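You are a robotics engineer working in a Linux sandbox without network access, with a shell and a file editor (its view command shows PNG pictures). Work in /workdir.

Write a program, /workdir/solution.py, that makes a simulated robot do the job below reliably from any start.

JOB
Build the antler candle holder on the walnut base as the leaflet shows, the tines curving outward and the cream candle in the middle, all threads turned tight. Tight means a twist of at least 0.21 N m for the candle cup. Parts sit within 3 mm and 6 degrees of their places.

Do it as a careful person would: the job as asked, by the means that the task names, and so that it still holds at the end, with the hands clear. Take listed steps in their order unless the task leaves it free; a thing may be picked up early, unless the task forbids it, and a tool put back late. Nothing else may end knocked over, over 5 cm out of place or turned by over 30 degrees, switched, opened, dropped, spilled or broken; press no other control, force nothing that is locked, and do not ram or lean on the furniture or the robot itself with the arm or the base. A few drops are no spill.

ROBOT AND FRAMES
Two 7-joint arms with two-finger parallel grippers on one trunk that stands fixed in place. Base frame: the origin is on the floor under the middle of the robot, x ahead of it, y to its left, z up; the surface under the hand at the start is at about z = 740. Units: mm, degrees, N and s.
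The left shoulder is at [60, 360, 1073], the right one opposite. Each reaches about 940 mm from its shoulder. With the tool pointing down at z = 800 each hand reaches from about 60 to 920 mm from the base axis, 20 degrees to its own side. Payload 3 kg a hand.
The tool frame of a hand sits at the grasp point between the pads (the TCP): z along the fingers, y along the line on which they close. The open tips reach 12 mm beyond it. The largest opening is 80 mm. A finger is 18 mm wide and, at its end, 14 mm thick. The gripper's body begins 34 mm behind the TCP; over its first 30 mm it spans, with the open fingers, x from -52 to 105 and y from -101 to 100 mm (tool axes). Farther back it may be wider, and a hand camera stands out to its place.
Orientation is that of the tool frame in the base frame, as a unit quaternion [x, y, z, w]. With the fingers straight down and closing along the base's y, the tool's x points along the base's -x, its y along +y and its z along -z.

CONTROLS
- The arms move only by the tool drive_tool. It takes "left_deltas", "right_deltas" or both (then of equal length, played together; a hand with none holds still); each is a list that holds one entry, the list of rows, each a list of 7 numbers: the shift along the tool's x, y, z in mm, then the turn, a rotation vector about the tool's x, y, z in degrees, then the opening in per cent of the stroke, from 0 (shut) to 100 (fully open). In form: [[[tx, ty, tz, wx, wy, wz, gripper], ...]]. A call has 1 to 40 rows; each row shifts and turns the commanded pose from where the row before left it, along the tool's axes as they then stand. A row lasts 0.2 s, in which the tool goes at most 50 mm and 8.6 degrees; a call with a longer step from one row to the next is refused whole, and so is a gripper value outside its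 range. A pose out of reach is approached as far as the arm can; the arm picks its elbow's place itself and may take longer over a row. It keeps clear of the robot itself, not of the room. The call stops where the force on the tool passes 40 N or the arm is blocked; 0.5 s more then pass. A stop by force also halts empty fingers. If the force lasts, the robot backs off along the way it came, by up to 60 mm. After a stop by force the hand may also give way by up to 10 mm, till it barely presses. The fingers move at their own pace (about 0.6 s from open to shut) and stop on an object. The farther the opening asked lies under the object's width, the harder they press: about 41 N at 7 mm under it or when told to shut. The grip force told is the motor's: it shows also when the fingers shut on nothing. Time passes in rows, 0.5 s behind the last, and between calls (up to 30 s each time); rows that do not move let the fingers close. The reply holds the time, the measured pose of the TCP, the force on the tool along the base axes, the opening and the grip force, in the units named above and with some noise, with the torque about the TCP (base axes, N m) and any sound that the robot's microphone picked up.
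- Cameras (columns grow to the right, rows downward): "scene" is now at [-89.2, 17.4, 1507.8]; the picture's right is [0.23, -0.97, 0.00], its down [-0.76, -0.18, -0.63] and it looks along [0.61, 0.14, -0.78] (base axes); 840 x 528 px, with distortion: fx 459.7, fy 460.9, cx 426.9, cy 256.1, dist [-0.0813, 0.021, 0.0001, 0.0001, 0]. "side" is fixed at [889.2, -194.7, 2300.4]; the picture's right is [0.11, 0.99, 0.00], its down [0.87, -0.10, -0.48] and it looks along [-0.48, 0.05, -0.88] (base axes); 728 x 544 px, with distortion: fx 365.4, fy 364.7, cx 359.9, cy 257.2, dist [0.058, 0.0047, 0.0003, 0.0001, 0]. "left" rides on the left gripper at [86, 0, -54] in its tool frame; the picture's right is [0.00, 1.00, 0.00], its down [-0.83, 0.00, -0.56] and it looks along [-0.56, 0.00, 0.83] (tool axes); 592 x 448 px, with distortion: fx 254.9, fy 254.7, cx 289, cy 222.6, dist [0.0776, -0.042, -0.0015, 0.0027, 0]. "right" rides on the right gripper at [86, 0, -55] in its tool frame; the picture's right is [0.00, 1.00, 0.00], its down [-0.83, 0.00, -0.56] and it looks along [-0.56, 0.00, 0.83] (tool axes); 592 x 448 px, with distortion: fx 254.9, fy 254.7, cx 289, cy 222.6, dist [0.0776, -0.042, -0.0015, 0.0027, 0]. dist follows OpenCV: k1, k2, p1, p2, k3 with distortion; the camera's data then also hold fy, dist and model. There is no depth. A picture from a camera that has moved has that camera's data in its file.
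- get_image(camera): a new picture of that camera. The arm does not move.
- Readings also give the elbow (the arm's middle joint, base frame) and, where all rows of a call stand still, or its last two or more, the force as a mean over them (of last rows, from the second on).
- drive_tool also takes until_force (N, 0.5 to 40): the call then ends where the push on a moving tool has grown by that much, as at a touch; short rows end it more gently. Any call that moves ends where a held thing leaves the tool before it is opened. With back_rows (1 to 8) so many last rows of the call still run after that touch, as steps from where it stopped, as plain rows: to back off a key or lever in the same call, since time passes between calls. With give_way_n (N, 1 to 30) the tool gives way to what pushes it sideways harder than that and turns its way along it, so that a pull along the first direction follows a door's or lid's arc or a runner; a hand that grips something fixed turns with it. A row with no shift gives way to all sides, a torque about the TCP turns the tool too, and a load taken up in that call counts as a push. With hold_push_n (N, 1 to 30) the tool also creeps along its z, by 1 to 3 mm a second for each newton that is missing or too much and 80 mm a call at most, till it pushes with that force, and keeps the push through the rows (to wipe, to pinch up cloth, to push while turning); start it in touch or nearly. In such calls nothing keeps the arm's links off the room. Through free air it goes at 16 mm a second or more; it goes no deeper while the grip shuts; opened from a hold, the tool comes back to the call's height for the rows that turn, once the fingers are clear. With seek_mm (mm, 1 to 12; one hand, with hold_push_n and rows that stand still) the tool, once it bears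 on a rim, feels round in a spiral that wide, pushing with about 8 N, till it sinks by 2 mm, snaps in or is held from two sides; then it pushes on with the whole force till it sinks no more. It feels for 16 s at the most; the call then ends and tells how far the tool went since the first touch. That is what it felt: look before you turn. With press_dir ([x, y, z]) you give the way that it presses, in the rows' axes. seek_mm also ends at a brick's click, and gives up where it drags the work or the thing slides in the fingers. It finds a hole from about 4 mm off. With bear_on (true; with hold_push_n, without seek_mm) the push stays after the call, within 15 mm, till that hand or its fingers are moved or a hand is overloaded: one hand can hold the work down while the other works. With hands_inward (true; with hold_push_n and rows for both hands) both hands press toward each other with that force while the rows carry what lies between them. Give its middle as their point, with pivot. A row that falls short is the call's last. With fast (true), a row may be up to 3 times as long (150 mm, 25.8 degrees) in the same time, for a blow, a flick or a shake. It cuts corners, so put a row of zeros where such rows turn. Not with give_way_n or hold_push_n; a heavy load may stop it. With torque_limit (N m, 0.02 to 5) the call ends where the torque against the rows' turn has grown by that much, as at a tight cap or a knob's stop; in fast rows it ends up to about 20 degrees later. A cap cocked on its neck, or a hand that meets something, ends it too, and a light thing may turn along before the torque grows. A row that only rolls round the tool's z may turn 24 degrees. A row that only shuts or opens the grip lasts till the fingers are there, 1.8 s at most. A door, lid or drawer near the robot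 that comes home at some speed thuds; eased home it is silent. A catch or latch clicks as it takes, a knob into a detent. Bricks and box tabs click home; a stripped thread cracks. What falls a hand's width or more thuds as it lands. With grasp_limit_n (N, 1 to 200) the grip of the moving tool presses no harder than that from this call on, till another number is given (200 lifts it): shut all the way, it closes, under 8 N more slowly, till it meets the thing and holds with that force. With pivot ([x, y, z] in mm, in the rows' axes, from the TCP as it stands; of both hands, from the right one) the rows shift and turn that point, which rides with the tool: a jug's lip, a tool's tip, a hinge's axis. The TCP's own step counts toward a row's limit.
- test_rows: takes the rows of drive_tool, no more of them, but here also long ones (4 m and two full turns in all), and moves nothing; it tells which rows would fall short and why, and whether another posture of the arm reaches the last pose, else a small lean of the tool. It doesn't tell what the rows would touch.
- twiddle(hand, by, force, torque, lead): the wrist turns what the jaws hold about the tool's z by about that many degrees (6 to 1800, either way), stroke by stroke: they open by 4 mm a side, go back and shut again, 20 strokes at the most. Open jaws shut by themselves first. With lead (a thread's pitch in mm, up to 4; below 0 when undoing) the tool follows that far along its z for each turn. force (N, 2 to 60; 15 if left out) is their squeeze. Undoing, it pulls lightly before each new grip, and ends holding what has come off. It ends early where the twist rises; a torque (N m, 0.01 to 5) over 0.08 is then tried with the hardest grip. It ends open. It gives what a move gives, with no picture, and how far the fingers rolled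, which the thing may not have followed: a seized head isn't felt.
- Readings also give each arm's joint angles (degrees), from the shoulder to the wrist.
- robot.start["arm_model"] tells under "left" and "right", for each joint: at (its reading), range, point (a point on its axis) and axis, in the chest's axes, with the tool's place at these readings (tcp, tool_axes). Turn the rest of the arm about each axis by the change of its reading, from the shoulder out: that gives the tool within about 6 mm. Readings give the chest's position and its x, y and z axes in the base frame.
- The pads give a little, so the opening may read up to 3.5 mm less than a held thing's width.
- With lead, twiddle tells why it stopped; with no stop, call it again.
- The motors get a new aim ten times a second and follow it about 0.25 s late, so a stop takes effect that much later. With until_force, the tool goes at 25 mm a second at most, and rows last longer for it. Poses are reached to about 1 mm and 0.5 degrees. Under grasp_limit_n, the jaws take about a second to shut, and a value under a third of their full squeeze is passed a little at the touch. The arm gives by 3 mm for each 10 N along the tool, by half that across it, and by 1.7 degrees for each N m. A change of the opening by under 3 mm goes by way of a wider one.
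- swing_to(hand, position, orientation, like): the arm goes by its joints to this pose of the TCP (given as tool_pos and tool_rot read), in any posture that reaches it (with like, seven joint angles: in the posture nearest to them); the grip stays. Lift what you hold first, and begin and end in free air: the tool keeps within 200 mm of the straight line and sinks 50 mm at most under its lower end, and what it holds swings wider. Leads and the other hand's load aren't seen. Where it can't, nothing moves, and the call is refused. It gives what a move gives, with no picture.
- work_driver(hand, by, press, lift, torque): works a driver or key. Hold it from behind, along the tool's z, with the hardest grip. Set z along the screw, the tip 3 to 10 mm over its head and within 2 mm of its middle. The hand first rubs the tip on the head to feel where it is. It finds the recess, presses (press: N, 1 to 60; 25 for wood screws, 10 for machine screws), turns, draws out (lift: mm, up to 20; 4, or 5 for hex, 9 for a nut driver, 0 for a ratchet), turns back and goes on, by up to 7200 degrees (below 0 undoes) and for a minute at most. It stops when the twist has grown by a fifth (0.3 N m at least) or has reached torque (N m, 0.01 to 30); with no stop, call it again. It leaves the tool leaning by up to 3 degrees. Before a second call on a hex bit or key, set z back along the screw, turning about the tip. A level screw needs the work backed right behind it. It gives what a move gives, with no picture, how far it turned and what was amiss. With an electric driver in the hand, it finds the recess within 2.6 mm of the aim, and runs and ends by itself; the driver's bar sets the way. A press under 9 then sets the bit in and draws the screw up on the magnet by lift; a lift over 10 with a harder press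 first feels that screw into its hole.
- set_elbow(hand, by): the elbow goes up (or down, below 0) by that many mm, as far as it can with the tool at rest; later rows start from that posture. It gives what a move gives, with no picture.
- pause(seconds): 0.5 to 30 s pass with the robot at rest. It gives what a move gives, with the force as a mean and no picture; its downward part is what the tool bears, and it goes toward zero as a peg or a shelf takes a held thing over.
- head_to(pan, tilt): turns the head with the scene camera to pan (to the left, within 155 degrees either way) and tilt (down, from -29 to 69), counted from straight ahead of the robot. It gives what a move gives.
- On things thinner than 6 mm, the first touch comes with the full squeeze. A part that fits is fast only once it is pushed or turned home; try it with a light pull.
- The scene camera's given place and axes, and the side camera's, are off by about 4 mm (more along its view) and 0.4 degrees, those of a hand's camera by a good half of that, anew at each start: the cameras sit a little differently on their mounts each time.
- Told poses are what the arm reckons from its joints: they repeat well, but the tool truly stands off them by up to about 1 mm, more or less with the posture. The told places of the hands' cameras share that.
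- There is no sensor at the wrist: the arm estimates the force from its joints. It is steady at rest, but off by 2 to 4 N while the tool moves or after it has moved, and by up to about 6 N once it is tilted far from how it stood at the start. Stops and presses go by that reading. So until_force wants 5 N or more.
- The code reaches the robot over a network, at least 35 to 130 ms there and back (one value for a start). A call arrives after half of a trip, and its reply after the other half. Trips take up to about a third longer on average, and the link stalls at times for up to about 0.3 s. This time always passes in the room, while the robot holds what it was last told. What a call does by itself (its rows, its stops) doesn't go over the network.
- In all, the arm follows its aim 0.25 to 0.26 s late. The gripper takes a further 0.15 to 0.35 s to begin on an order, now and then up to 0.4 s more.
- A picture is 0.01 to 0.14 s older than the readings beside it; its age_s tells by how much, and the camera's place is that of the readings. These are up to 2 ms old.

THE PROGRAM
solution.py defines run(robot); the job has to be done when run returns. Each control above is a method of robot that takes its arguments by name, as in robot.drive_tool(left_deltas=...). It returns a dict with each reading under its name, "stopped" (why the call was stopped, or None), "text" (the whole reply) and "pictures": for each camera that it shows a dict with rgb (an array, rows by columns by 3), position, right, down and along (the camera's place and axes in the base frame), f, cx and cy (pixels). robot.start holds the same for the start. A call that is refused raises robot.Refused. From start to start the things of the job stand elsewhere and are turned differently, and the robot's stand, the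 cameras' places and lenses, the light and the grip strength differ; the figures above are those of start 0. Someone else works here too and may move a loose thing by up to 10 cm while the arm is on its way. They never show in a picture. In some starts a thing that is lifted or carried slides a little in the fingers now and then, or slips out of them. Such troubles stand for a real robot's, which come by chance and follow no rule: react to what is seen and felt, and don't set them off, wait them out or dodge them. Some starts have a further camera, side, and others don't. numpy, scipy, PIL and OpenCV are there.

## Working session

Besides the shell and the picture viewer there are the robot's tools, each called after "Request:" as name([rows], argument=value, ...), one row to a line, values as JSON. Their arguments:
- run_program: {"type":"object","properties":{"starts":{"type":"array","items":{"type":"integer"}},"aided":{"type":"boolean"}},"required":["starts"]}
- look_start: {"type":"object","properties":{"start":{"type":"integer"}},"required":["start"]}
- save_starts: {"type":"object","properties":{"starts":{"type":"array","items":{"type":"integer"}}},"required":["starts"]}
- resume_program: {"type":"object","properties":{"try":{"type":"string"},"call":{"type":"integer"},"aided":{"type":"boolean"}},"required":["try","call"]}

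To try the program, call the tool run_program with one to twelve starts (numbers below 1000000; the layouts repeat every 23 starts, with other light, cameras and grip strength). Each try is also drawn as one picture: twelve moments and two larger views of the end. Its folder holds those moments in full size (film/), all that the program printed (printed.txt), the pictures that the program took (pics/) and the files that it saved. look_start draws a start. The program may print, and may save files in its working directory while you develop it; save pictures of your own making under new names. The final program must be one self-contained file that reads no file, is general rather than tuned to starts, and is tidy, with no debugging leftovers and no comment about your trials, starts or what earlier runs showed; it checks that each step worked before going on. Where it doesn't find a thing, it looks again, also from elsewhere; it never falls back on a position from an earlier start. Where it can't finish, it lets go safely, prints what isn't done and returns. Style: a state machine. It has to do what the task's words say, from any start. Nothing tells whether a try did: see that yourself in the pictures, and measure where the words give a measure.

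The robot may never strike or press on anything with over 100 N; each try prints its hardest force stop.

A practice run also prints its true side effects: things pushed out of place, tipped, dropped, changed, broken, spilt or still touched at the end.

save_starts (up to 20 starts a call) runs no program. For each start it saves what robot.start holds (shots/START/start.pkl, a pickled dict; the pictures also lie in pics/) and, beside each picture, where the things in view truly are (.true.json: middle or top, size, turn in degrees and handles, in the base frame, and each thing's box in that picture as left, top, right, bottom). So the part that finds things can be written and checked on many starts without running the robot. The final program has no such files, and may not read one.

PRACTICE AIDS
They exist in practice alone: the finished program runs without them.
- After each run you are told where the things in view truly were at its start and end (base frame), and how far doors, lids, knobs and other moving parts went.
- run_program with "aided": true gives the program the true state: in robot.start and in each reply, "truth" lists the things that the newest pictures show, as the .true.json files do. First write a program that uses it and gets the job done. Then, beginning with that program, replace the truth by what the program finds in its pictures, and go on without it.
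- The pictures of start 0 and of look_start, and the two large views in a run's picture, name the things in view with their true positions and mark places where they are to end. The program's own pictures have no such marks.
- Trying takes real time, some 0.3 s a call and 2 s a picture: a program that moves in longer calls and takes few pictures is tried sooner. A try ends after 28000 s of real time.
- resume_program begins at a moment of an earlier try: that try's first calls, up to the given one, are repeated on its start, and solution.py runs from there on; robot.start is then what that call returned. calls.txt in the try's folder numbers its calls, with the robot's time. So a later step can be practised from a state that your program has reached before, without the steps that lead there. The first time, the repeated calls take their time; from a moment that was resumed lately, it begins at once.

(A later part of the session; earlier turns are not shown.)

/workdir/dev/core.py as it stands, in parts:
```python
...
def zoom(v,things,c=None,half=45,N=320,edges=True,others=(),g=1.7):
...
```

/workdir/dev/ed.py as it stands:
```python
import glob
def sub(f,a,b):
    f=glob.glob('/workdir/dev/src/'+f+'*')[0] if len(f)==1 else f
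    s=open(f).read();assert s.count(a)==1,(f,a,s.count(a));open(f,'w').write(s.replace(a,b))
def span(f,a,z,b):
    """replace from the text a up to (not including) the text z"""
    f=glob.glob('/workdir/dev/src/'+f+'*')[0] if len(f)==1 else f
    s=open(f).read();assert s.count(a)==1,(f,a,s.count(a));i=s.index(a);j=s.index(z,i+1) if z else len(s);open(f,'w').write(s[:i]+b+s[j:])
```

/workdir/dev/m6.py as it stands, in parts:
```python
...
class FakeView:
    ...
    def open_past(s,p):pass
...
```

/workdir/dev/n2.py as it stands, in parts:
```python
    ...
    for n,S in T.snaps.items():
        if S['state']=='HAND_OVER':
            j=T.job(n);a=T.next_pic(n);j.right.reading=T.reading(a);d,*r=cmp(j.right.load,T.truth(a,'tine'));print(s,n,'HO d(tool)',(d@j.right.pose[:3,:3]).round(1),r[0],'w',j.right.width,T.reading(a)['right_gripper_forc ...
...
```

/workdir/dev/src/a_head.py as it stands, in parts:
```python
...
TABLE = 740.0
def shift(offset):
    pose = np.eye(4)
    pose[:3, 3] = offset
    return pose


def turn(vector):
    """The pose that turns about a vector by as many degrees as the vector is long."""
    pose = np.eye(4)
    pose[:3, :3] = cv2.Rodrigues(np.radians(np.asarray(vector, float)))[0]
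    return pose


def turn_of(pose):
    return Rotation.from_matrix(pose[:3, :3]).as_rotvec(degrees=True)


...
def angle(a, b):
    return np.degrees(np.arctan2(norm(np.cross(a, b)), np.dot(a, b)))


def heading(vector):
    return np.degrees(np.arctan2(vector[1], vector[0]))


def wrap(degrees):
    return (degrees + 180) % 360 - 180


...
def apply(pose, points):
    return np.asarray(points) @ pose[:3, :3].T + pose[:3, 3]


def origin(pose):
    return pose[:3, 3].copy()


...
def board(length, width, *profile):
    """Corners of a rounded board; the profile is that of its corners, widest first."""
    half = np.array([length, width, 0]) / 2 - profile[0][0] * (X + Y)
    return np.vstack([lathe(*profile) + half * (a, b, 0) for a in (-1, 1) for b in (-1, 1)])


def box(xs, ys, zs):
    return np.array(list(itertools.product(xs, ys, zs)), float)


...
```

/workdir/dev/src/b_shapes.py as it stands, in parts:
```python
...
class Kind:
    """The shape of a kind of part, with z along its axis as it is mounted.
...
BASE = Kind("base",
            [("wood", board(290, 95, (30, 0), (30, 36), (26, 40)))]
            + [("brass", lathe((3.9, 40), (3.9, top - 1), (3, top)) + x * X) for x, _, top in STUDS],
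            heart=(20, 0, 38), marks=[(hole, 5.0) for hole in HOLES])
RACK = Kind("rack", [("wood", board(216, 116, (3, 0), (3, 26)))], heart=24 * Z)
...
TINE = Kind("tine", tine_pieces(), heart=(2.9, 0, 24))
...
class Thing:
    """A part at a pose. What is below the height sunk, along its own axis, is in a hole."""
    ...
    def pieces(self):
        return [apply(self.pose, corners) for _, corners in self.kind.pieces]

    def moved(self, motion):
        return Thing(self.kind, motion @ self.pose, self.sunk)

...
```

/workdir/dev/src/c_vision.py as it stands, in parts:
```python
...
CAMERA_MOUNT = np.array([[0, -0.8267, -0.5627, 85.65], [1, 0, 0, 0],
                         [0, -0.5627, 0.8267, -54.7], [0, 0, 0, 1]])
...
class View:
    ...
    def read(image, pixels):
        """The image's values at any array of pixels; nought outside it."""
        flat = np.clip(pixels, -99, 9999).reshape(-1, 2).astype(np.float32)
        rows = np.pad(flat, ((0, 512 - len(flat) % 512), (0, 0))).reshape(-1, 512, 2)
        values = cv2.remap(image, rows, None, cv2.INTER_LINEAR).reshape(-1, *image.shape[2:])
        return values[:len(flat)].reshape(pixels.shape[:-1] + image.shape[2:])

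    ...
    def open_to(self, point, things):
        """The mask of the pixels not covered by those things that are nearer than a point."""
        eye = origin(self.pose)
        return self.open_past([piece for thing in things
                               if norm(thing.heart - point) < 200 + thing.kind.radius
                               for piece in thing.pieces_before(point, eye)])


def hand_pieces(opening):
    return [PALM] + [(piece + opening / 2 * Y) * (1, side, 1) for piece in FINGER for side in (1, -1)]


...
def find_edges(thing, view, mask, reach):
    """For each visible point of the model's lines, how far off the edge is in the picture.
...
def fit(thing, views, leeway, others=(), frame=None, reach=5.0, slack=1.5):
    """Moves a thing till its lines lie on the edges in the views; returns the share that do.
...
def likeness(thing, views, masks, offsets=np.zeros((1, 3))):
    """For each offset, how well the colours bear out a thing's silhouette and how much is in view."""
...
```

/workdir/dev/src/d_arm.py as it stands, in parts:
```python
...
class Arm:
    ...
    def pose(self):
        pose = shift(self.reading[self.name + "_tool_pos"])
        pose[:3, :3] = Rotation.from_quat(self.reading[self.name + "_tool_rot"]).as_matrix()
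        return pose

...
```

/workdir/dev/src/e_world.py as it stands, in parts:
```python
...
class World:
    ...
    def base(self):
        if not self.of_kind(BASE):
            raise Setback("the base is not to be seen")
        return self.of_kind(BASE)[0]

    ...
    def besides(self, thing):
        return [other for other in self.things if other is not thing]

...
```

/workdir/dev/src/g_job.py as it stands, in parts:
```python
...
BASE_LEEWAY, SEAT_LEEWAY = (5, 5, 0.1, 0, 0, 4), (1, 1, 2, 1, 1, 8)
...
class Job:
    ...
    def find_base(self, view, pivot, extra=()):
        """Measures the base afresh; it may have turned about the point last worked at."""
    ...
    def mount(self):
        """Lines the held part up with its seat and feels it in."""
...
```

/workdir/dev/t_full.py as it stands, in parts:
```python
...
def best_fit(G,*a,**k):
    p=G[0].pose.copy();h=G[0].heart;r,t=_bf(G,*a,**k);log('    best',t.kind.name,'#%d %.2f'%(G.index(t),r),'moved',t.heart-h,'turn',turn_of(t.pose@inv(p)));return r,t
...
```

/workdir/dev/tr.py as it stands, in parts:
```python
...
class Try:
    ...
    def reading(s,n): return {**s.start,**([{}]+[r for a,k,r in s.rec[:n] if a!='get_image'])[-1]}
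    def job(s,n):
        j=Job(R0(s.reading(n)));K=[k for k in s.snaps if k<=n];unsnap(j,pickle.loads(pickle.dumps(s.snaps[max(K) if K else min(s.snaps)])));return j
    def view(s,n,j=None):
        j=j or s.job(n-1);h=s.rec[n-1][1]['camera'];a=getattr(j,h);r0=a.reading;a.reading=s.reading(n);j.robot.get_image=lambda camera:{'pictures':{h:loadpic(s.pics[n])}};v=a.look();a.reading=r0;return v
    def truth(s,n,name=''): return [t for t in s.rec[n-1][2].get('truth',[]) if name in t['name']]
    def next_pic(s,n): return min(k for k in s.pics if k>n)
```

View /workdir/v/a.png

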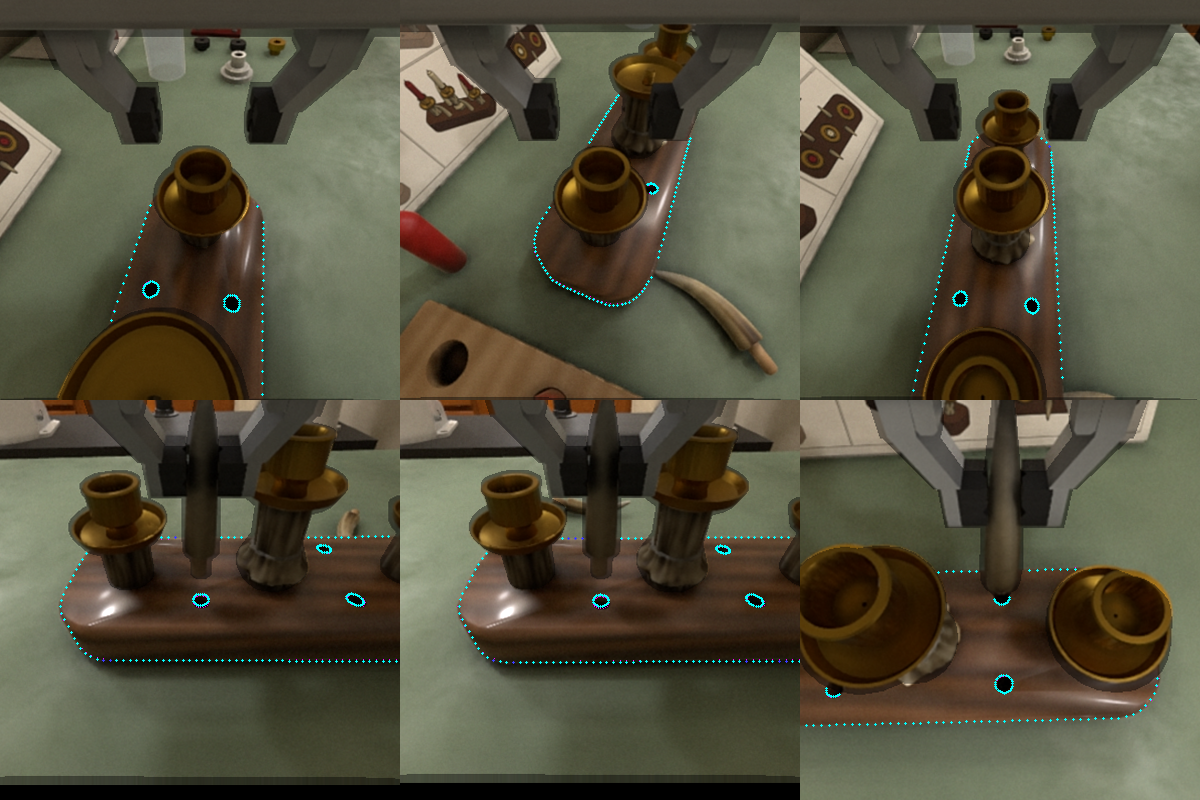

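```bash
cd /workdir/dev; cat > n4.py <<'EOF'
from tr import *
def err(p,b,h):
    B=shift(np.r_[b['centre'][:2],TABLE])@turn((heading(p[:3,0])+wrap(2*(b['yaw']-heading(p[:3,0])))/2)*Z)
    d=(apply(B,h)-apply(p,h))@B[:3,:3]*(1,np.sign(h[1]) or 1,1)
    return '(%4.1f out %4.1f z %4.1f yaw %4.1f tilt %.1f)'%(*d,wrap(2*(b['yaw']-heading(p[:3,0])))/2,angle(p[:3,2],Z))
ims=[]
for s in sys.argv[1:]:
    T=Try(s);K=sorted(T.snaps);print(s,origin(T.job(100).left.mount@inv(CAMERA_MOUNT)))
    for n,nx in zip(K,K[1:]):
        S=T.snaps[n]
        if (S['state']=='MOUNT' and S['arms'][0][3][0]=='tine'):
            j=T.job(n);a=T.next_pic(n);j.left.reading=T.reading(a);w=j.world;ex=[j.left.load];h=origin(j.seats[0].pose)
            v=T.view(a,j);b=T.truth(a,'base')[0];o=''
            for L in(BASE_LEEWAY,(5,5,2,0,0,4),(5,5,2,.5,.5,4)):
                t=w.base.moved(np.eye(4));r=fit(t,[v],L,w.besides(w.base)+ex,reach=10.);o+=' %.2f'%r+err(t.pose,b,h)
            print(n,o)
            if len(ims)<6 and n in(406,490,458,587,730,475): ims.append(zoom(v,[t],c=origin(w.base.pose@j.seats[0].pose),half=70,N=400,others=w.besides(w.base)+ex))
cv2.imwrite('../v/a.png',np.vstack([np.hstack((ims+[0*ims[0]]*4)[i:i+3]) for i in range(0,len(ims),3)])[...,::-1])
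EOF
python n4.py 016_start2 016_start3 016_start10 016_start17 016_start5
```

```text
016_start2 [ 0.68  0.06 -4.99]
406  0.52( 0.1 out  1.9 z -0.0 yaw  1.3 tilt 0.0) 0.51(-0.5 out  2.9 z  0.7 yaw  1.2 tilt 0.0) 0.54(-0.6 out  2.4 z -0.4 yaw  0.9 tilt 0.6)
534  0.55(-0.4 out  2.4 z  0.0 yaw  1.2 tilt 0.0) 0.56(-0.7 out  2.7 z  0.6 yaw  1.2 tilt 0.0) 0.60(-1.1 out  2.3 z -0.2 yaw  0.8 tilt 0.6)
016_start3 [ 0.19  2.09 -5.54]
490  0.47( 0.3 out  2.1 z  0.0 yaw  1.4 tilt 0.0) 0.48(-0.0 out  2.5 z  0.4 yaw  1.4 tilt 0.0) 0.52(-0.3 out  2.4 z  0.1 yaw  1.2 tilt 0.5)
597  0.48( 0.0 out  2.4 z  0.0 yaw  1.5 tilt 0.0) 0.50(-0.4 out  3.0 z  0.6 yaw  1.5 tilt 0.0) 0.55(-0.8 out  2.5 z  0.0 yaw  1.1 tilt 0.6)
730  0.94( 1.0 out  0.6 z -0.0 yaw  0.8 tilt 0.0) 0.96( 1.1 out  0.6 z -0.6 yaw  0.8 tilt 0.0) 0.95( 1.0 out  0.6 z -0.7 yaw  0.8 tilt 0.3)
016_start10 [ 3.5  -2.09 -1.41]
409  0.63( 0.2 out -0.1 z  0.0 yaw -0.5 tilt 0.0) 0.60(-0.1 out  0.3 z  0.7 yaw -0.8 tilt 0.0) 0.62(-0.2 out  0.2 z  0.3 yaw -0.9 tilt 0.5)
458  0.55( 0.0 out  1.3 z -0.0 yaw -0.8 tilt 0.0) 0.53( 0.1 out  0.9 z -0.4 yaw -0.7 tilt 0.0) 0.60( 0.1 out  0.9 z  0.0 yaw -0.8 tilt 0.5)
524  0.37(-0.5 out  3.4 z  0.0 yaw -1.0 tilt 0.0) 0.37(-1.1 out  3.9 z  0.8 yaw -1.0 tilt 0.0) 0.41(-0.8 out  3.9 z  0.8 yaw -1.0 tilt 0.2)
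016_start17 [ 0.13  0.25 -1.36]
427  0.96( 0.5 out -0.3 z -0.1 yaw -0.2 tilt 0.0) 0.97( 0.5 out -0.4 z -0.7 yaw -0.2 tilt 0.0) 0.96( 0.5 out -0.3 z -0.8 yaw -0.2 tilt 0.1)
475  0.58( 0.0 out  1.2 z -0.1 yaw -0.1 tilt 0.0) 0.67( 0.3 out  0.3 z -1.0 yaw -0.3 tilt 0.0) 0.67( 0.3 out  0.3 z -0.9 yaw -0.3 tilt 0.2)
016_start5 [ 4.25  0.8  -1.79]
425  0.45(-0.0 out  1.6 z -0.0 yaw  0.2 tilt 0.0) 0.53( 0.0 out  1.1 z -0.3 yaw  0.1 tilt 0.0) 0.49(-0.4 out  2.0 z -0.2 yaw  0.3 tilt 0.6)
503  0.54( 0.8 out  1.1 z -0.0 yaw  0.2 tilt 0.0) 0.54( 0.8 out  0.9 z -0.2 yaw  0.2 tilt 0.0) 0.59( 0.8 out  0.8 z -0.5 yaw  0.2 tilt 0.6)
587  0.33(-0.5 out  3.0 z -0.0 yaw -0.4 tilt 0.0) 0.37(-0.8 out  3.6 z  1.0 yaw -0.3 tilt 0.0) 0.38(-0.6 out  3.4 z  0.6 yaw -0.2 tilt 0.1)
```

```bash
cd /workdir/dev; cat > n5.py <<'EOF'
from tr import *
ims=[]
for s,n in(('016_start10',524),('016_start3',490)):
    T=Try(s);j=T.job(n);a=T.next_pic(n);j.left.reading=T.reading(a);w=j.world;ex=[j.left.load];v=T.view(a,j);b=T.truth(a,'base')[0];p=w.base.pose
    t=w.base.moved(np.eye(4));fit(t,[v],BASE_LEEWAY,w.besides(w.base)+ex,reach=10.)
    ims.append(zoom(v,[t],c=origin(w.base.pose@j.seats[0].pose),half=85,N=640,others=w.besides(w.base)+ex,g=2.2))
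cv2.imwrite('../v/a.png',np.hstack(ims)[100:600,:,::-1])
EOF
python n5.py
```

```text
(no output)
```

View /workdir/v/a.png

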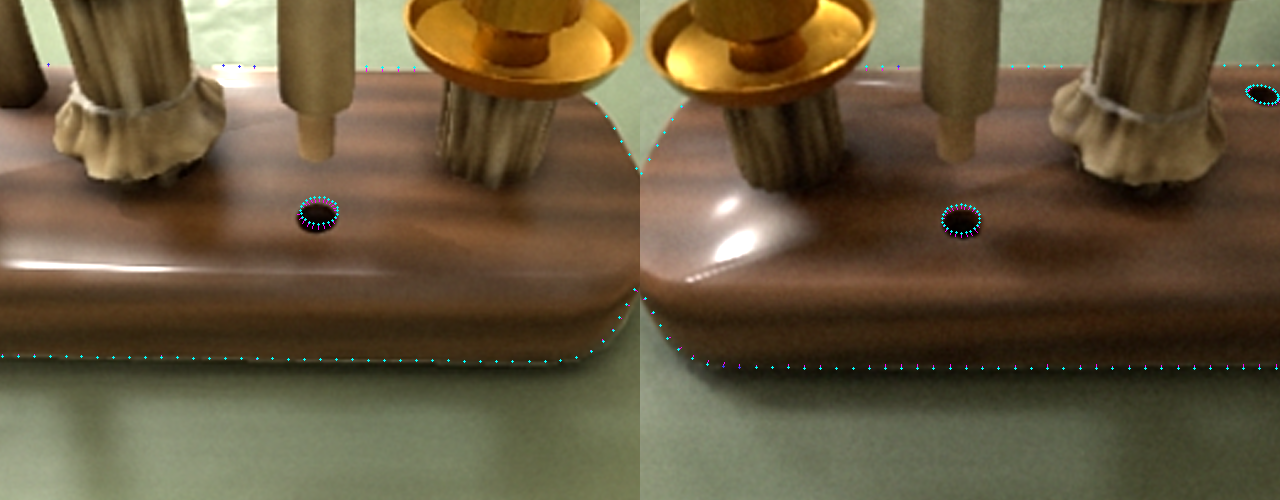

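```bash
cd /workdir/dev; cat > n6.py <<'EOF'
from tr import *
D=[]
for s in(2,3,10,17,5):
    T=Try('016_start%d'%s);K=sorted(T.snaps)
    for i,n in enumerate(K[:-1]):
        S=T.snaps[n]
        if S['state']=='MOUNT' and (S['arms'][0][3][0]=='tine' or S['n']%4==0):
            j=T.job(n);a=T.next_pic(n);j.left.reading=T.reading(a);w=j.world;v=T.view(a,j);v.open=v.open_to(w.base.heart,w.besides(w.base)+[j.left.load])
            t=w.base.moved(np.eye(4));fit(t,[v],BASE_LEEWAY,reach=10.);D.append((v,t.pose,S['n']<8))
def mk(L,W,R,b,t,H=40,hy=27,hr=5.):
    return Kind('base',[("wood", board(L,W,(R,b),(R,H-t),(R-t,H),(R-.3*t,H-.3*t),(R-b,0),(R-.3*b,.3*b)))]+BASE.pieces[1:],heart=(20,0,38),marks=[(h,hr) for h in box((-50,50),(-hy,hy),(H,))],spacing=30)
def score(k):
    E=[];A=[]
    for v,p,ti in D:
        t=Thing(k,p.copy());A.append((fit(t,[v],(5,5,1,.2,.2,4)),ti));P,n,o,c,m=find_edges(t,v,v.open,2.);E.append(np.average(np.minimum(o**2,1.5),weights=c))
    A=np.array(A);return np.mean(E),A[A[:,1]>0,0].mean(),A[A[:,1]==0,0].mean()
print(len(D),score(BASE))
x=np.array([290,95,30,6,7,40,27,5.]);best=score(mk(*x));print(best)
for f in(1,1,.5):
  for i,st in enumerate((1,.8,2,1.5,1.5,1,.5,.2)):
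    for sg in(1,-1):
        y=x.copy();y[i]+=sg*st*f;r=score(mk(*y))
        if r[0]<best[0]: x,best=y,r;break
  print(x,best,flush=True)
EOF
timeout 570 python n6.py
```

```text
28 (np.float64(0.5189850076510821), np.float64(0.6030346968367974), np.float64(0.7278253621228276))
(np.float64(0.46996097617619387), np.float64(0.8142997668066321), np.float64(0.7347286168308568))
[291.   95.8  32.    7.5   5.5  40.   27.    5.2] (np.float64(0.34640409367557023), np.float64(0.8732570676324466), np.float64(0.7758080916156533))
[292.   95.8  32.    7.5   5.5  40.   27.    5.2] (np.float64(0.3377123320014731), np.float64(0.8719504150729863), np.float64(0.7845551890314013))
[292.    95.8   32.     7.5    4.75  40.    27.     5.1 ] (np.float64(0.3331890057077858), np.float64(0.8795618183893466), np.float64(0.7835860711540785))
```

```bash
cd /workdir/dev; python - <<'EOF'
from ed import *
sub('b','''[("wood", board(290, 95, (30, 0), (30, 36), (26, 40)))]''','''[("wood", board(291, 95.8, (31.5, 7), (31.5, 35), (30, 38.5), (29.4, 2.1), (26.5, 40), (24.5, 0)))]''')
sub('b','(hole, 5.0)','(hole, 5.1)')
EOF
cat > n7.py <<'EOF'
from tr import *
exec(open('n4.py').read().split('ims=[]')[0])
C=(TINE.corners.min(0)+TINE.corners.max(0))/2
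ims=[]
for s in sys.argv[1:]:
    T=Try(s);K=sorted(T.snaps)
    for n,nx in zip(K,K[1:]):
        S=T.snaps[n]
        if (S['state']=='MOUNT' and S['arms'][0][3][0]=='tine'):
            j=T.job(n);a=T.next_pic(n);j.left.reading=T.reading(a);w=j.world;ex=[j.left.load];h=origin(j.seats[0].pose)
            v=T.view(a,j);b=T.truth(a,'base')[0];o=''
            t=w.base.moved(np.eye(4));r=fit(t,[v],BASE_LEEWAY,w.besides(w.base)+ex,reach=10.);o+=' %.2f'%r+err(t.pose,b,h)[:16]
            t0=j.left.held.moved(v.tool);x=min(T.truth(a,'tine'),key=lambda x:norm(t0.heart-x['centre']));R=t0.pose[:3,:3]
            o+=' | true %s'%((x['centre']-apply(t0.pose,C))@R).round(1)
            for L in((1,.5,1,.5,3,0),(.3,.3,.3,.3,1,0)):
                t=t0.moved(np.eye(4));r=fit(t,[v],L,frame=v.tool,reach=7.);o+=' %.2f c%s peg%s'%(r,((apply(t.pose,C)-apply(t0.pose,C))@R).round(1),((apply(t.pose,-18*Z)-apply(t0.pose,-18*Z))@R).round(1)[:2])
            print(n,int(np.sign(j.left.held.pose[0,0])),o)
            ims.append(zoom(v,[t],c=origin(t.pose),half=35,N=240))
cv2.imwrite('../v/a.png',np.vstack([np.hstack((ims+[0*ims[0]]*4)[i:i+5]) for i in range(0,len(ims),5)])[...,::-1])
EOF
python n7.py 016_start2 016_start3 016_start10 016_start17 016_start5
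```

```text
406 1  0.93(-0.4 out  0.2 z | true [-0.1  0.4  0.1] 0.61 c[-1.5  0.3  0.3] peg[-4.  -0.3] 0.58 c[-0.2  0.5 -0. ] peg[-0.7  0.3]
534 1  0.90(-0.6 out  0.1 z | true [-1.2 -0.1 -2.1] 0.48 c[-0.4  0.6 -0.5] peg[-1.1  0.5] 0.49 c[-0.4  0.6 -0.2] peg[-1.2  0.6]
490 1  0.89(-0.3 out  0.2 z | true [-1.4 -0.6 -1.1] 0.49 c[-0.1  0.4 -0.2] peg[0.6 0.4] 0.49 c[ 0.2  0.4 -0. ] peg[0.5 0.5]
597 1  0.85(-0.5 out  0.4 z | true [-1.7 -0.8 -1.1] 0.45 c[-0.2  0.1 -0.6] peg[-0.3 -0.1] 0.46 c[-0.2  0.2 -0.3] peg[-0.7  0.2]
730 -1  0.90( 0.9 out  0.4 z | true [ 0.  -0.2 -2.4] 0.76 c[-0.3 -0.5 -2.2] peg[0.4 0. ] 0.69 c[-0.1 -0.5 -0.1] peg[-0.3 -0.4]
409 1  0.85( 0.1 out -0.3 z | true [-1.1 -0.1 -3.7] 0.50 c[-0.3  0.4 -2. ] peg[-0.9  0.4] 0.36 c[-0.5  0.2 -0.4] peg[-1.6  0.2]
458 1  0.93( 0.0 out  0.8 z | true [-0.3 -0.8 -1.7] 0.63 c[-0.2 -0.3 -0.2] peg[ 0.4 -1.1] 0.54 c[ 0.2 -0.  -0. ] peg[ 0.5 -0.5]
524 1  0.79( 0.2 out  0.6 z | true [ 0.3 -0.2 -1.1] 0.64 c[-0.   0.6 -0.7] peg[0.1 0.6] 0.63 c[-0.   0.6 -0.4] peg[-0.2  0.6]
427 -1  0.94( 0.6 out -0.5 z | true [-2.1 -0.5  2.7] 0.80 c[0.2 0.2 0.3] peg[-0.  -0.3] 0.78 c[-0.   0.2  0.1] peg[-0.1 -0.2]
475 1  0.88( 0.1 out  1.1 z | true [ 1.6 -0.6 -0.4] 0.51 c[-0.2  0.3  0.1] peg[ 0.4 -0.2] 0.46 c[ 0.2  0.4 -0. ] peg[0.5 0. ]
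425 1  0.85(-0.3 out  0.4 z | true [-1.4 -0.3 -2.1] 0.59 c[-0.2  0.2 -0.7] peg[0.1 0.9] 0.59 c[-0.1  0.  -0.4] peg[-0.3  0.5]
503 1  0.89( 0.8 out  0.9 z | true [ 0.3 -1.2 -1.2] 0.43 c[-0.2 -0.8 -0.4] peg[-0.7 -1.6] 0.40 c[-0.1 -0.3  0. ] peg[-0.2 -0.5]
587 1  0.71(-0.1 out  0.3 z | true [-0.2 -0.1 -0.7] 0.60 c[-0.   0.5  0.3] peg[0.3 0.3] 0.59 c[0.1 0.5 0.2] peg[0.5 0.3]
```

View /workdir/v/a.png

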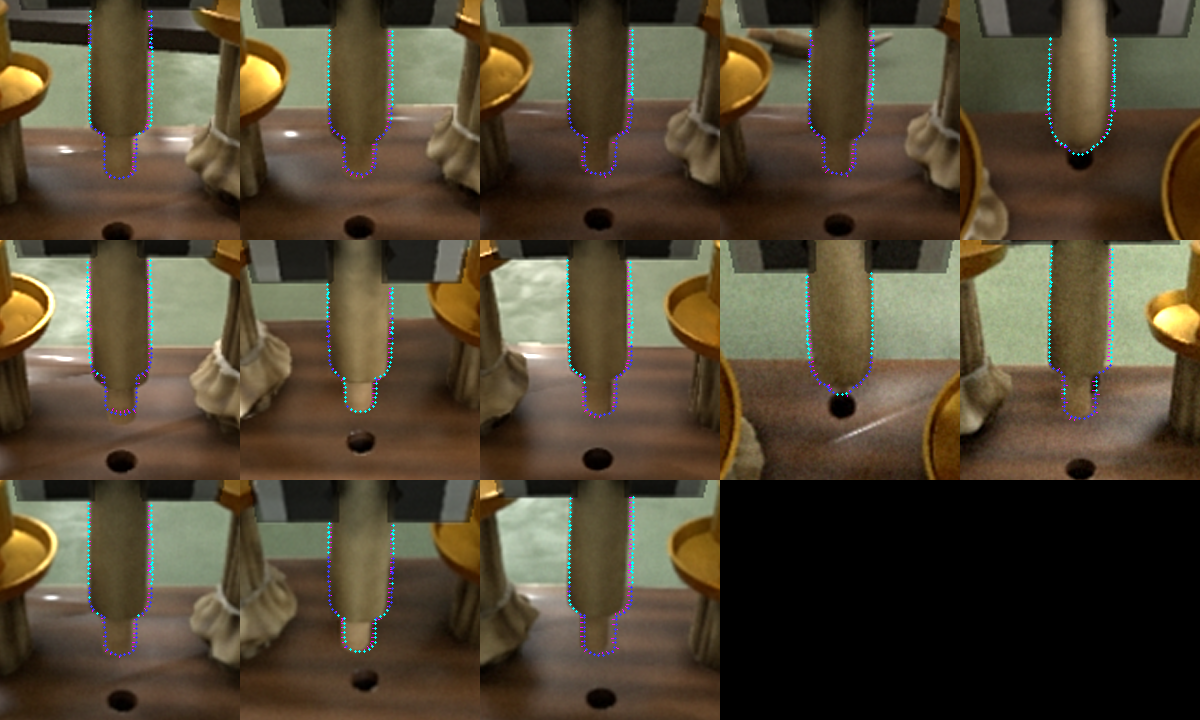

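```bash
cd /workdir/dev; for s in 2 3 10 17 5; do awk '/^== /{st=$2} st=="hand_over"&&/best tine/{printf "%s %s | ",$3,$4}' ../runs/016_start$s/log.txt; echo; done
cat > n8.py <<'EOF'
from tr import *
ims=[]
for s,n0 in(('016_start10',361),('016_start5',378),('016_start5',539),('016_start10',397)):
    T=Try(s);j=T.job(n0);a=T.next_pic(n0);b=T.next_pic(a);col=[]
    for n in(a,b):
        j.right.reading=T.reading(n);t=j.right.load;v=T.view(n,j);v.open=v.open_past([apply(j.right.pose, piece) for piece in hand_pieces(j.right.width)]);col.append(zoom(v,[t],half=60,N=300))
    ims.append(np.vstack(col))
cv2.imwrite('../v/a.png',np.hstack(ims)[...,::-1])
EOF
python n8.py
```

```text
#1 0.17 | #0 0.59 | #0 0.66 | 
#0 0.45 | #0 0.50 | #0 0.80 | 
#0 0.38 | #0 0.53 | #0 0.90 | #0 0.47 | 
#0 0.77 | #0 0.53 | 
#0 0.37 | #0 0.41 | #0 0.75 | #0 0.35 | #1 0.44 | 
```

View /workdir/v/a.png

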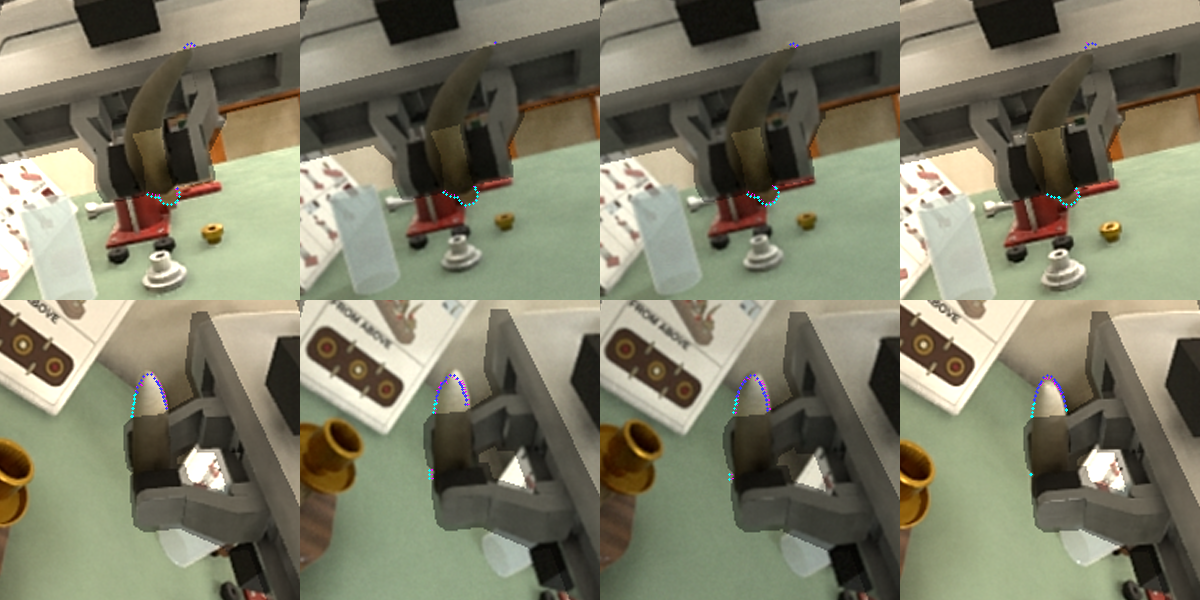

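```bash
cd /workdir/dev; cat > n9.py <<'EOF'
from tr import *
C=(TINE.corners.min(0)+TINE.corners.max(0))/2
ims=[]
for s in sys.argv[1:]:
  T=Try(s)
  for n0,S in T.snaps.items():
    if S['state']!='HAND_OVER':continue
    j=T.job(n0);a=T.next_pic(n0);b=T.next_pic(a);o=''
    right=j.right;right.reading=T.reading(a)
    for mode in(0,1):
        V=[]
        for n in([b,a] if b-a<4 else [a]):
            v=T.view(n,j);eye=origin(v.pose);P=[apply(right.pose, piece) for piece in hand_pieces(right.width)]
            if mode: P=[p for p in P[1:] if norm(p.mean(0)-eye)<norm(origin(right.pose)-eye)]
            v.open=v.open_past(P);V.append(v)
        slips = [shift(slide * X) for slide in (0, 7, -7)] + [turn(pivot * Y) for pivot in (10, -10)+(-25,-40,-55,-70,25)*mode]
        G=[right.held.moved(right.pose @ slip) for slip in slips]
        r,t=best_fit(G,V,(3,3,3,.2,3,2),frame=right.pose,reach=8.,slack=.4)
        x=min(T.truth(a,'tine'),key=lambda x:norm(t.heart-x['centre']))
        o+='  #%d %.2f %s tilt %.1f'%(G.index(t),r,((x['centre']-apply(t.pose,C))@t.pose[:3,:3]).round(1),x['tilt']-angle(t.axis,Z))
    print(s[4:],n0,o)
EOF
python n9.py 016_start2 016_start3 016_start10 016_start17 016_start5
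```

```text
start2 358   #1 0.20 [  4.4 -21.9   2.3] tilt 24.5  #0 0.16 [  1.2 -18.6  -3.8] tilt 30.1
start2 394   #0 0.61 [-1.1  0.2 -1.6] tilt 0.5  #0 0.46 [ 1.2  0.1 -1. ] tilt 0.5
start2 523   #0 0.68 [-0.7  0.  -3.1] tilt 0.4  #0 0.43 [ 0.1 -0.1 -2.8] tilt 0.2
start3 479   #0 0.45 [-0.4 -1.5 -0.2] tilt -1.4  #0 0.35 [ 0.1 -1.5 -0.3] tilt -1.4
start3 586   #0 0.49 [-0.9 -1.3 -2.1] tilt -0.4  #0 0.32 [-0.4 -1.2 -2.3] tilt -0.2
start3 718   #0 0.80 [-0.9  0.  -2.6] tilt -0.1  #0 0.61 [-0.3  0.1 -3.4] tilt -0.3
start10 361   #0 0.40 [-0.9 -0.6 -1.4] tilt -0.2  #2 0.31 [-0.3 -0.5 -3.2] tilt -0.0
start10 397   #0 0.52 [-0.3 -0.3 -2.7] tilt -0.1  #0 0.38 [ 0.7 -0.4 -2.5] tilt -0.5
start10 446   #0 0.90 [ 0.4 -0.8 -1. ] tilt -0.5  #0 0.55 [ 0.4 -0.5 -1.3] tilt -0.1
start10 513   #0 0.47 [ 0.  -0.1 -1.4] tilt -0.1  #0 0.38 [ 0.4 -0.1 -1.5] tilt -0.2
start17 416   #0 0.76 [-2.2 -0.9  2.2] tilt -0.5  #0 0.63 [ 0.  -1.1 -0.7] tilt -1.0
start17 464   #0 0.55 [ 1.8 -1.5  0.4] tilt -1.4  #0 0.43 [ 1.6 -1.  -0.1] tilt -0.6
start5 378   #0 0.37 [-1.4 -1.2 -1.3] tilt 0.3  #0 0.36 [-0.3 -1.4 -1.1] tilt -0.2
start5 414   #0 0.42 [-1.3 -1.  -2.2] tilt -0.1  #0 0.31 [ 0.  -1.1 -1.8] tilt -0.3
start5 492   #0 0.75 [-0.5 -1.3 -0.8] tilt -1.4  #0 0.54 [-0.3 -1.2 -0.9] tilt -1.3
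start5 539   #1 0.36 [ 0.8 -1.4  4.7] tilt -2.9  #0 0.29 [-0.4 -1.3 -1.3] tilt -0.5
start5 575   #0 0.43 [-1.2 -1.1 -1.2] tilt -1.2  #0 0.31 [-0.7 -1.  -1.5] tilt -1.0
```

```bash
cd /workdir/dev; for s in 2 3 10 17 5; do awk '/^== /{st=$2} st=="check"&&/fit/&&!/base/{if($2=="tine"){printf "\n   %s",$0}else printf "%s %s|",substr($2,1,2),$3}' ../runs/016_start$s/log.txt | sed 's/  */ /g'; echo; done
cat > n10.py <<'EOF'
from tr import *
ims=[]
for s in sys.argv[1:]:
    T=Try(s);K=sorted(T.snaps)
    for n,nx in zip(K,K[1:]):
        if T.snaps[nx]['n']<T.snaps[n]['n'] and (T.snaps[n]['n']<8 or s==sys.argv[1]):
            j=T.job(nx);w=j.world;v=T.view(nx,j);t=w.built.pop().moved(w.base.pose);j.find_base(v,t.heart,[t]);t=Thing(t.kind,w.base.pose@T.snaps[nx]['w']['built'][-1][1],t.sunk);p=t.pose.copy()
            r=fit(t,[v],SEAT_LEEWAY,w.things,frame=t.pose);L=likeness(t,[v],[v.open_to(t.heart,w.things)])[0][0]
            print(t.kind.name,'%.2f %.2f'%(r,L),origin(inv(p)@t.pose).round(1),turn_of(inv(p)@t.pose).round(1),[(wrap(2*(x['yaw']-T.truth(nx,'base')[0]['yaw']))/2,x.get('tilt')) for x in T.truth(nx,'tine') if norm(x['centre']-t.heart)<20])
            ims.append(zoom(v,[t],half=55,N=240,others=w.things))
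cv2.imwrite('../v/a.png',np.vstack([np.hstack((ims+[0*ims[0]]*4)[i:i+5]) for i in range(0,len(ims),5)])[...,::-1])
EOF
python n10.py 016_start3 016_start10 016_start17 016_start5
```

```text
cr 0.46|sl 0.56|sl 0.78|sl 0.73|pa 0.98|pa 1.00|pa 0.92|cu 0.78|cu 0.77|cu 0.75|
cr 0.47|sl 0.66|sl 0.64|sl 0.63|pa 0.99|pa 0.99|pa 0.97|cu 0.74|cu 0.71|cu 0.70|
 fit tine 0.93 at [651.6 68.1 804.5] moved [1.1 0.1 0.5] turn [-0. 0.3 0.7]
cr 0.53|sl 0.64|sl 0.75|sl 0.74|pa 0.82|pa 0.94|pa 0.95|cu 0.74|cu 0.68|cu 0.71|
 fit tine 0.55 at [641.6 110.3 802.7] moved [-0.1 0.9 -1.3] turn [-0.6 -0.2 2.2]
 fit tine 0.88 at [587.7 115.5 804.5] moved [0.2 0.4 0.5] turn [ 0.2 -0.7 -0.4]
cr 0.51|sl 0.69|sl 0.54|sl 0.61|pa 0.96|pa 0.80|pa 0.89|cu 0.72|cu 0.76|cu 0.76|
 fit tine 0.74 at [548.9 162.9 803.2] moved [ 0. -0.4 -0.8] turn [ 0.3 -0.2 1. ]
cr 0.49|sl 0.62|sl 0.67|sl 0.60|pa 1.00|pa 0.92|pa 1.00|cu 0.73|cu 0.65|cu 0.68|
 fit tine 0.53 at [673.1 90.1 802.7] moved [-0.3 0.3 -1.3] turn [-0.3 -0.3 1.7]
 fit tine 0.70 at [620.4 92.9 804.9] moved [0.1 0.7 0.9] turn [-0.2 -0.4 -0.7]
crown 0.47 0.86 [0.5 0.3 1.8] [-0.7 -0.3  2.7] []
sleeve 0.76 0.77 [0.1 0.5 1.1] [-0.1  0.2 -0.5] []
sleeve 0.64 0.66 [0.  0.6 0.7] [-0.5  0.1  0.3] []
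sleeve 0.66 0.70 [0.2 0.5 0.9] [-0.1 -0.2 -2.5] []
pan 0.99 0.99 [ 0.2  0.8 -1.9] [ 0.1  0.1 -1.6] []
pan 0.99 1.00 [ 1.   0.7 -2. ] [ 0.2  0.2 -0.6] []
pan 0.97 0.93 [ 0.4  1.5 -2.3] [-0.1  0.1 -2.2] []
cup 0.74 0.58 [ 0.7 -0.4  1.5] [-0.1  0.2  1.5] []
cup 0.70 0.57 [1.6 0.3 2.1] [-0.2  1.4 -0.6] []
cup 0.70 0.45 [ 0.9 -0.5  2.5] [0.2 0.7 3. ] []
tine 0.91 0.95 [0.9 0.2 0.4] [-0.1  0.3  0.6] [(0.0, 0)]
tine 0.56 0.58 [-0.3 -0.2 -0.6] [-0.3 -0.5  1.4] [(2.0, 0)]
tine 0.86 0.66 [-0.4  0.1  1.3] [-0.5 -0.1 -0.6] [(2.0, 0)]
tine 0.75 0.88 [ 0.3  0.1 -0.8] [0.2 0.3 1. ] [(1.0, 0)]
tine 0.52 0.59 [-0.3 -0.8 -0.6] [-0.  -0.6  1.1] [(1.0, 0)]
tine 0.68 0.61 [-0.3  0.   1.5] [-0.2  0.  -0.6] [(0.0, 0)]
```

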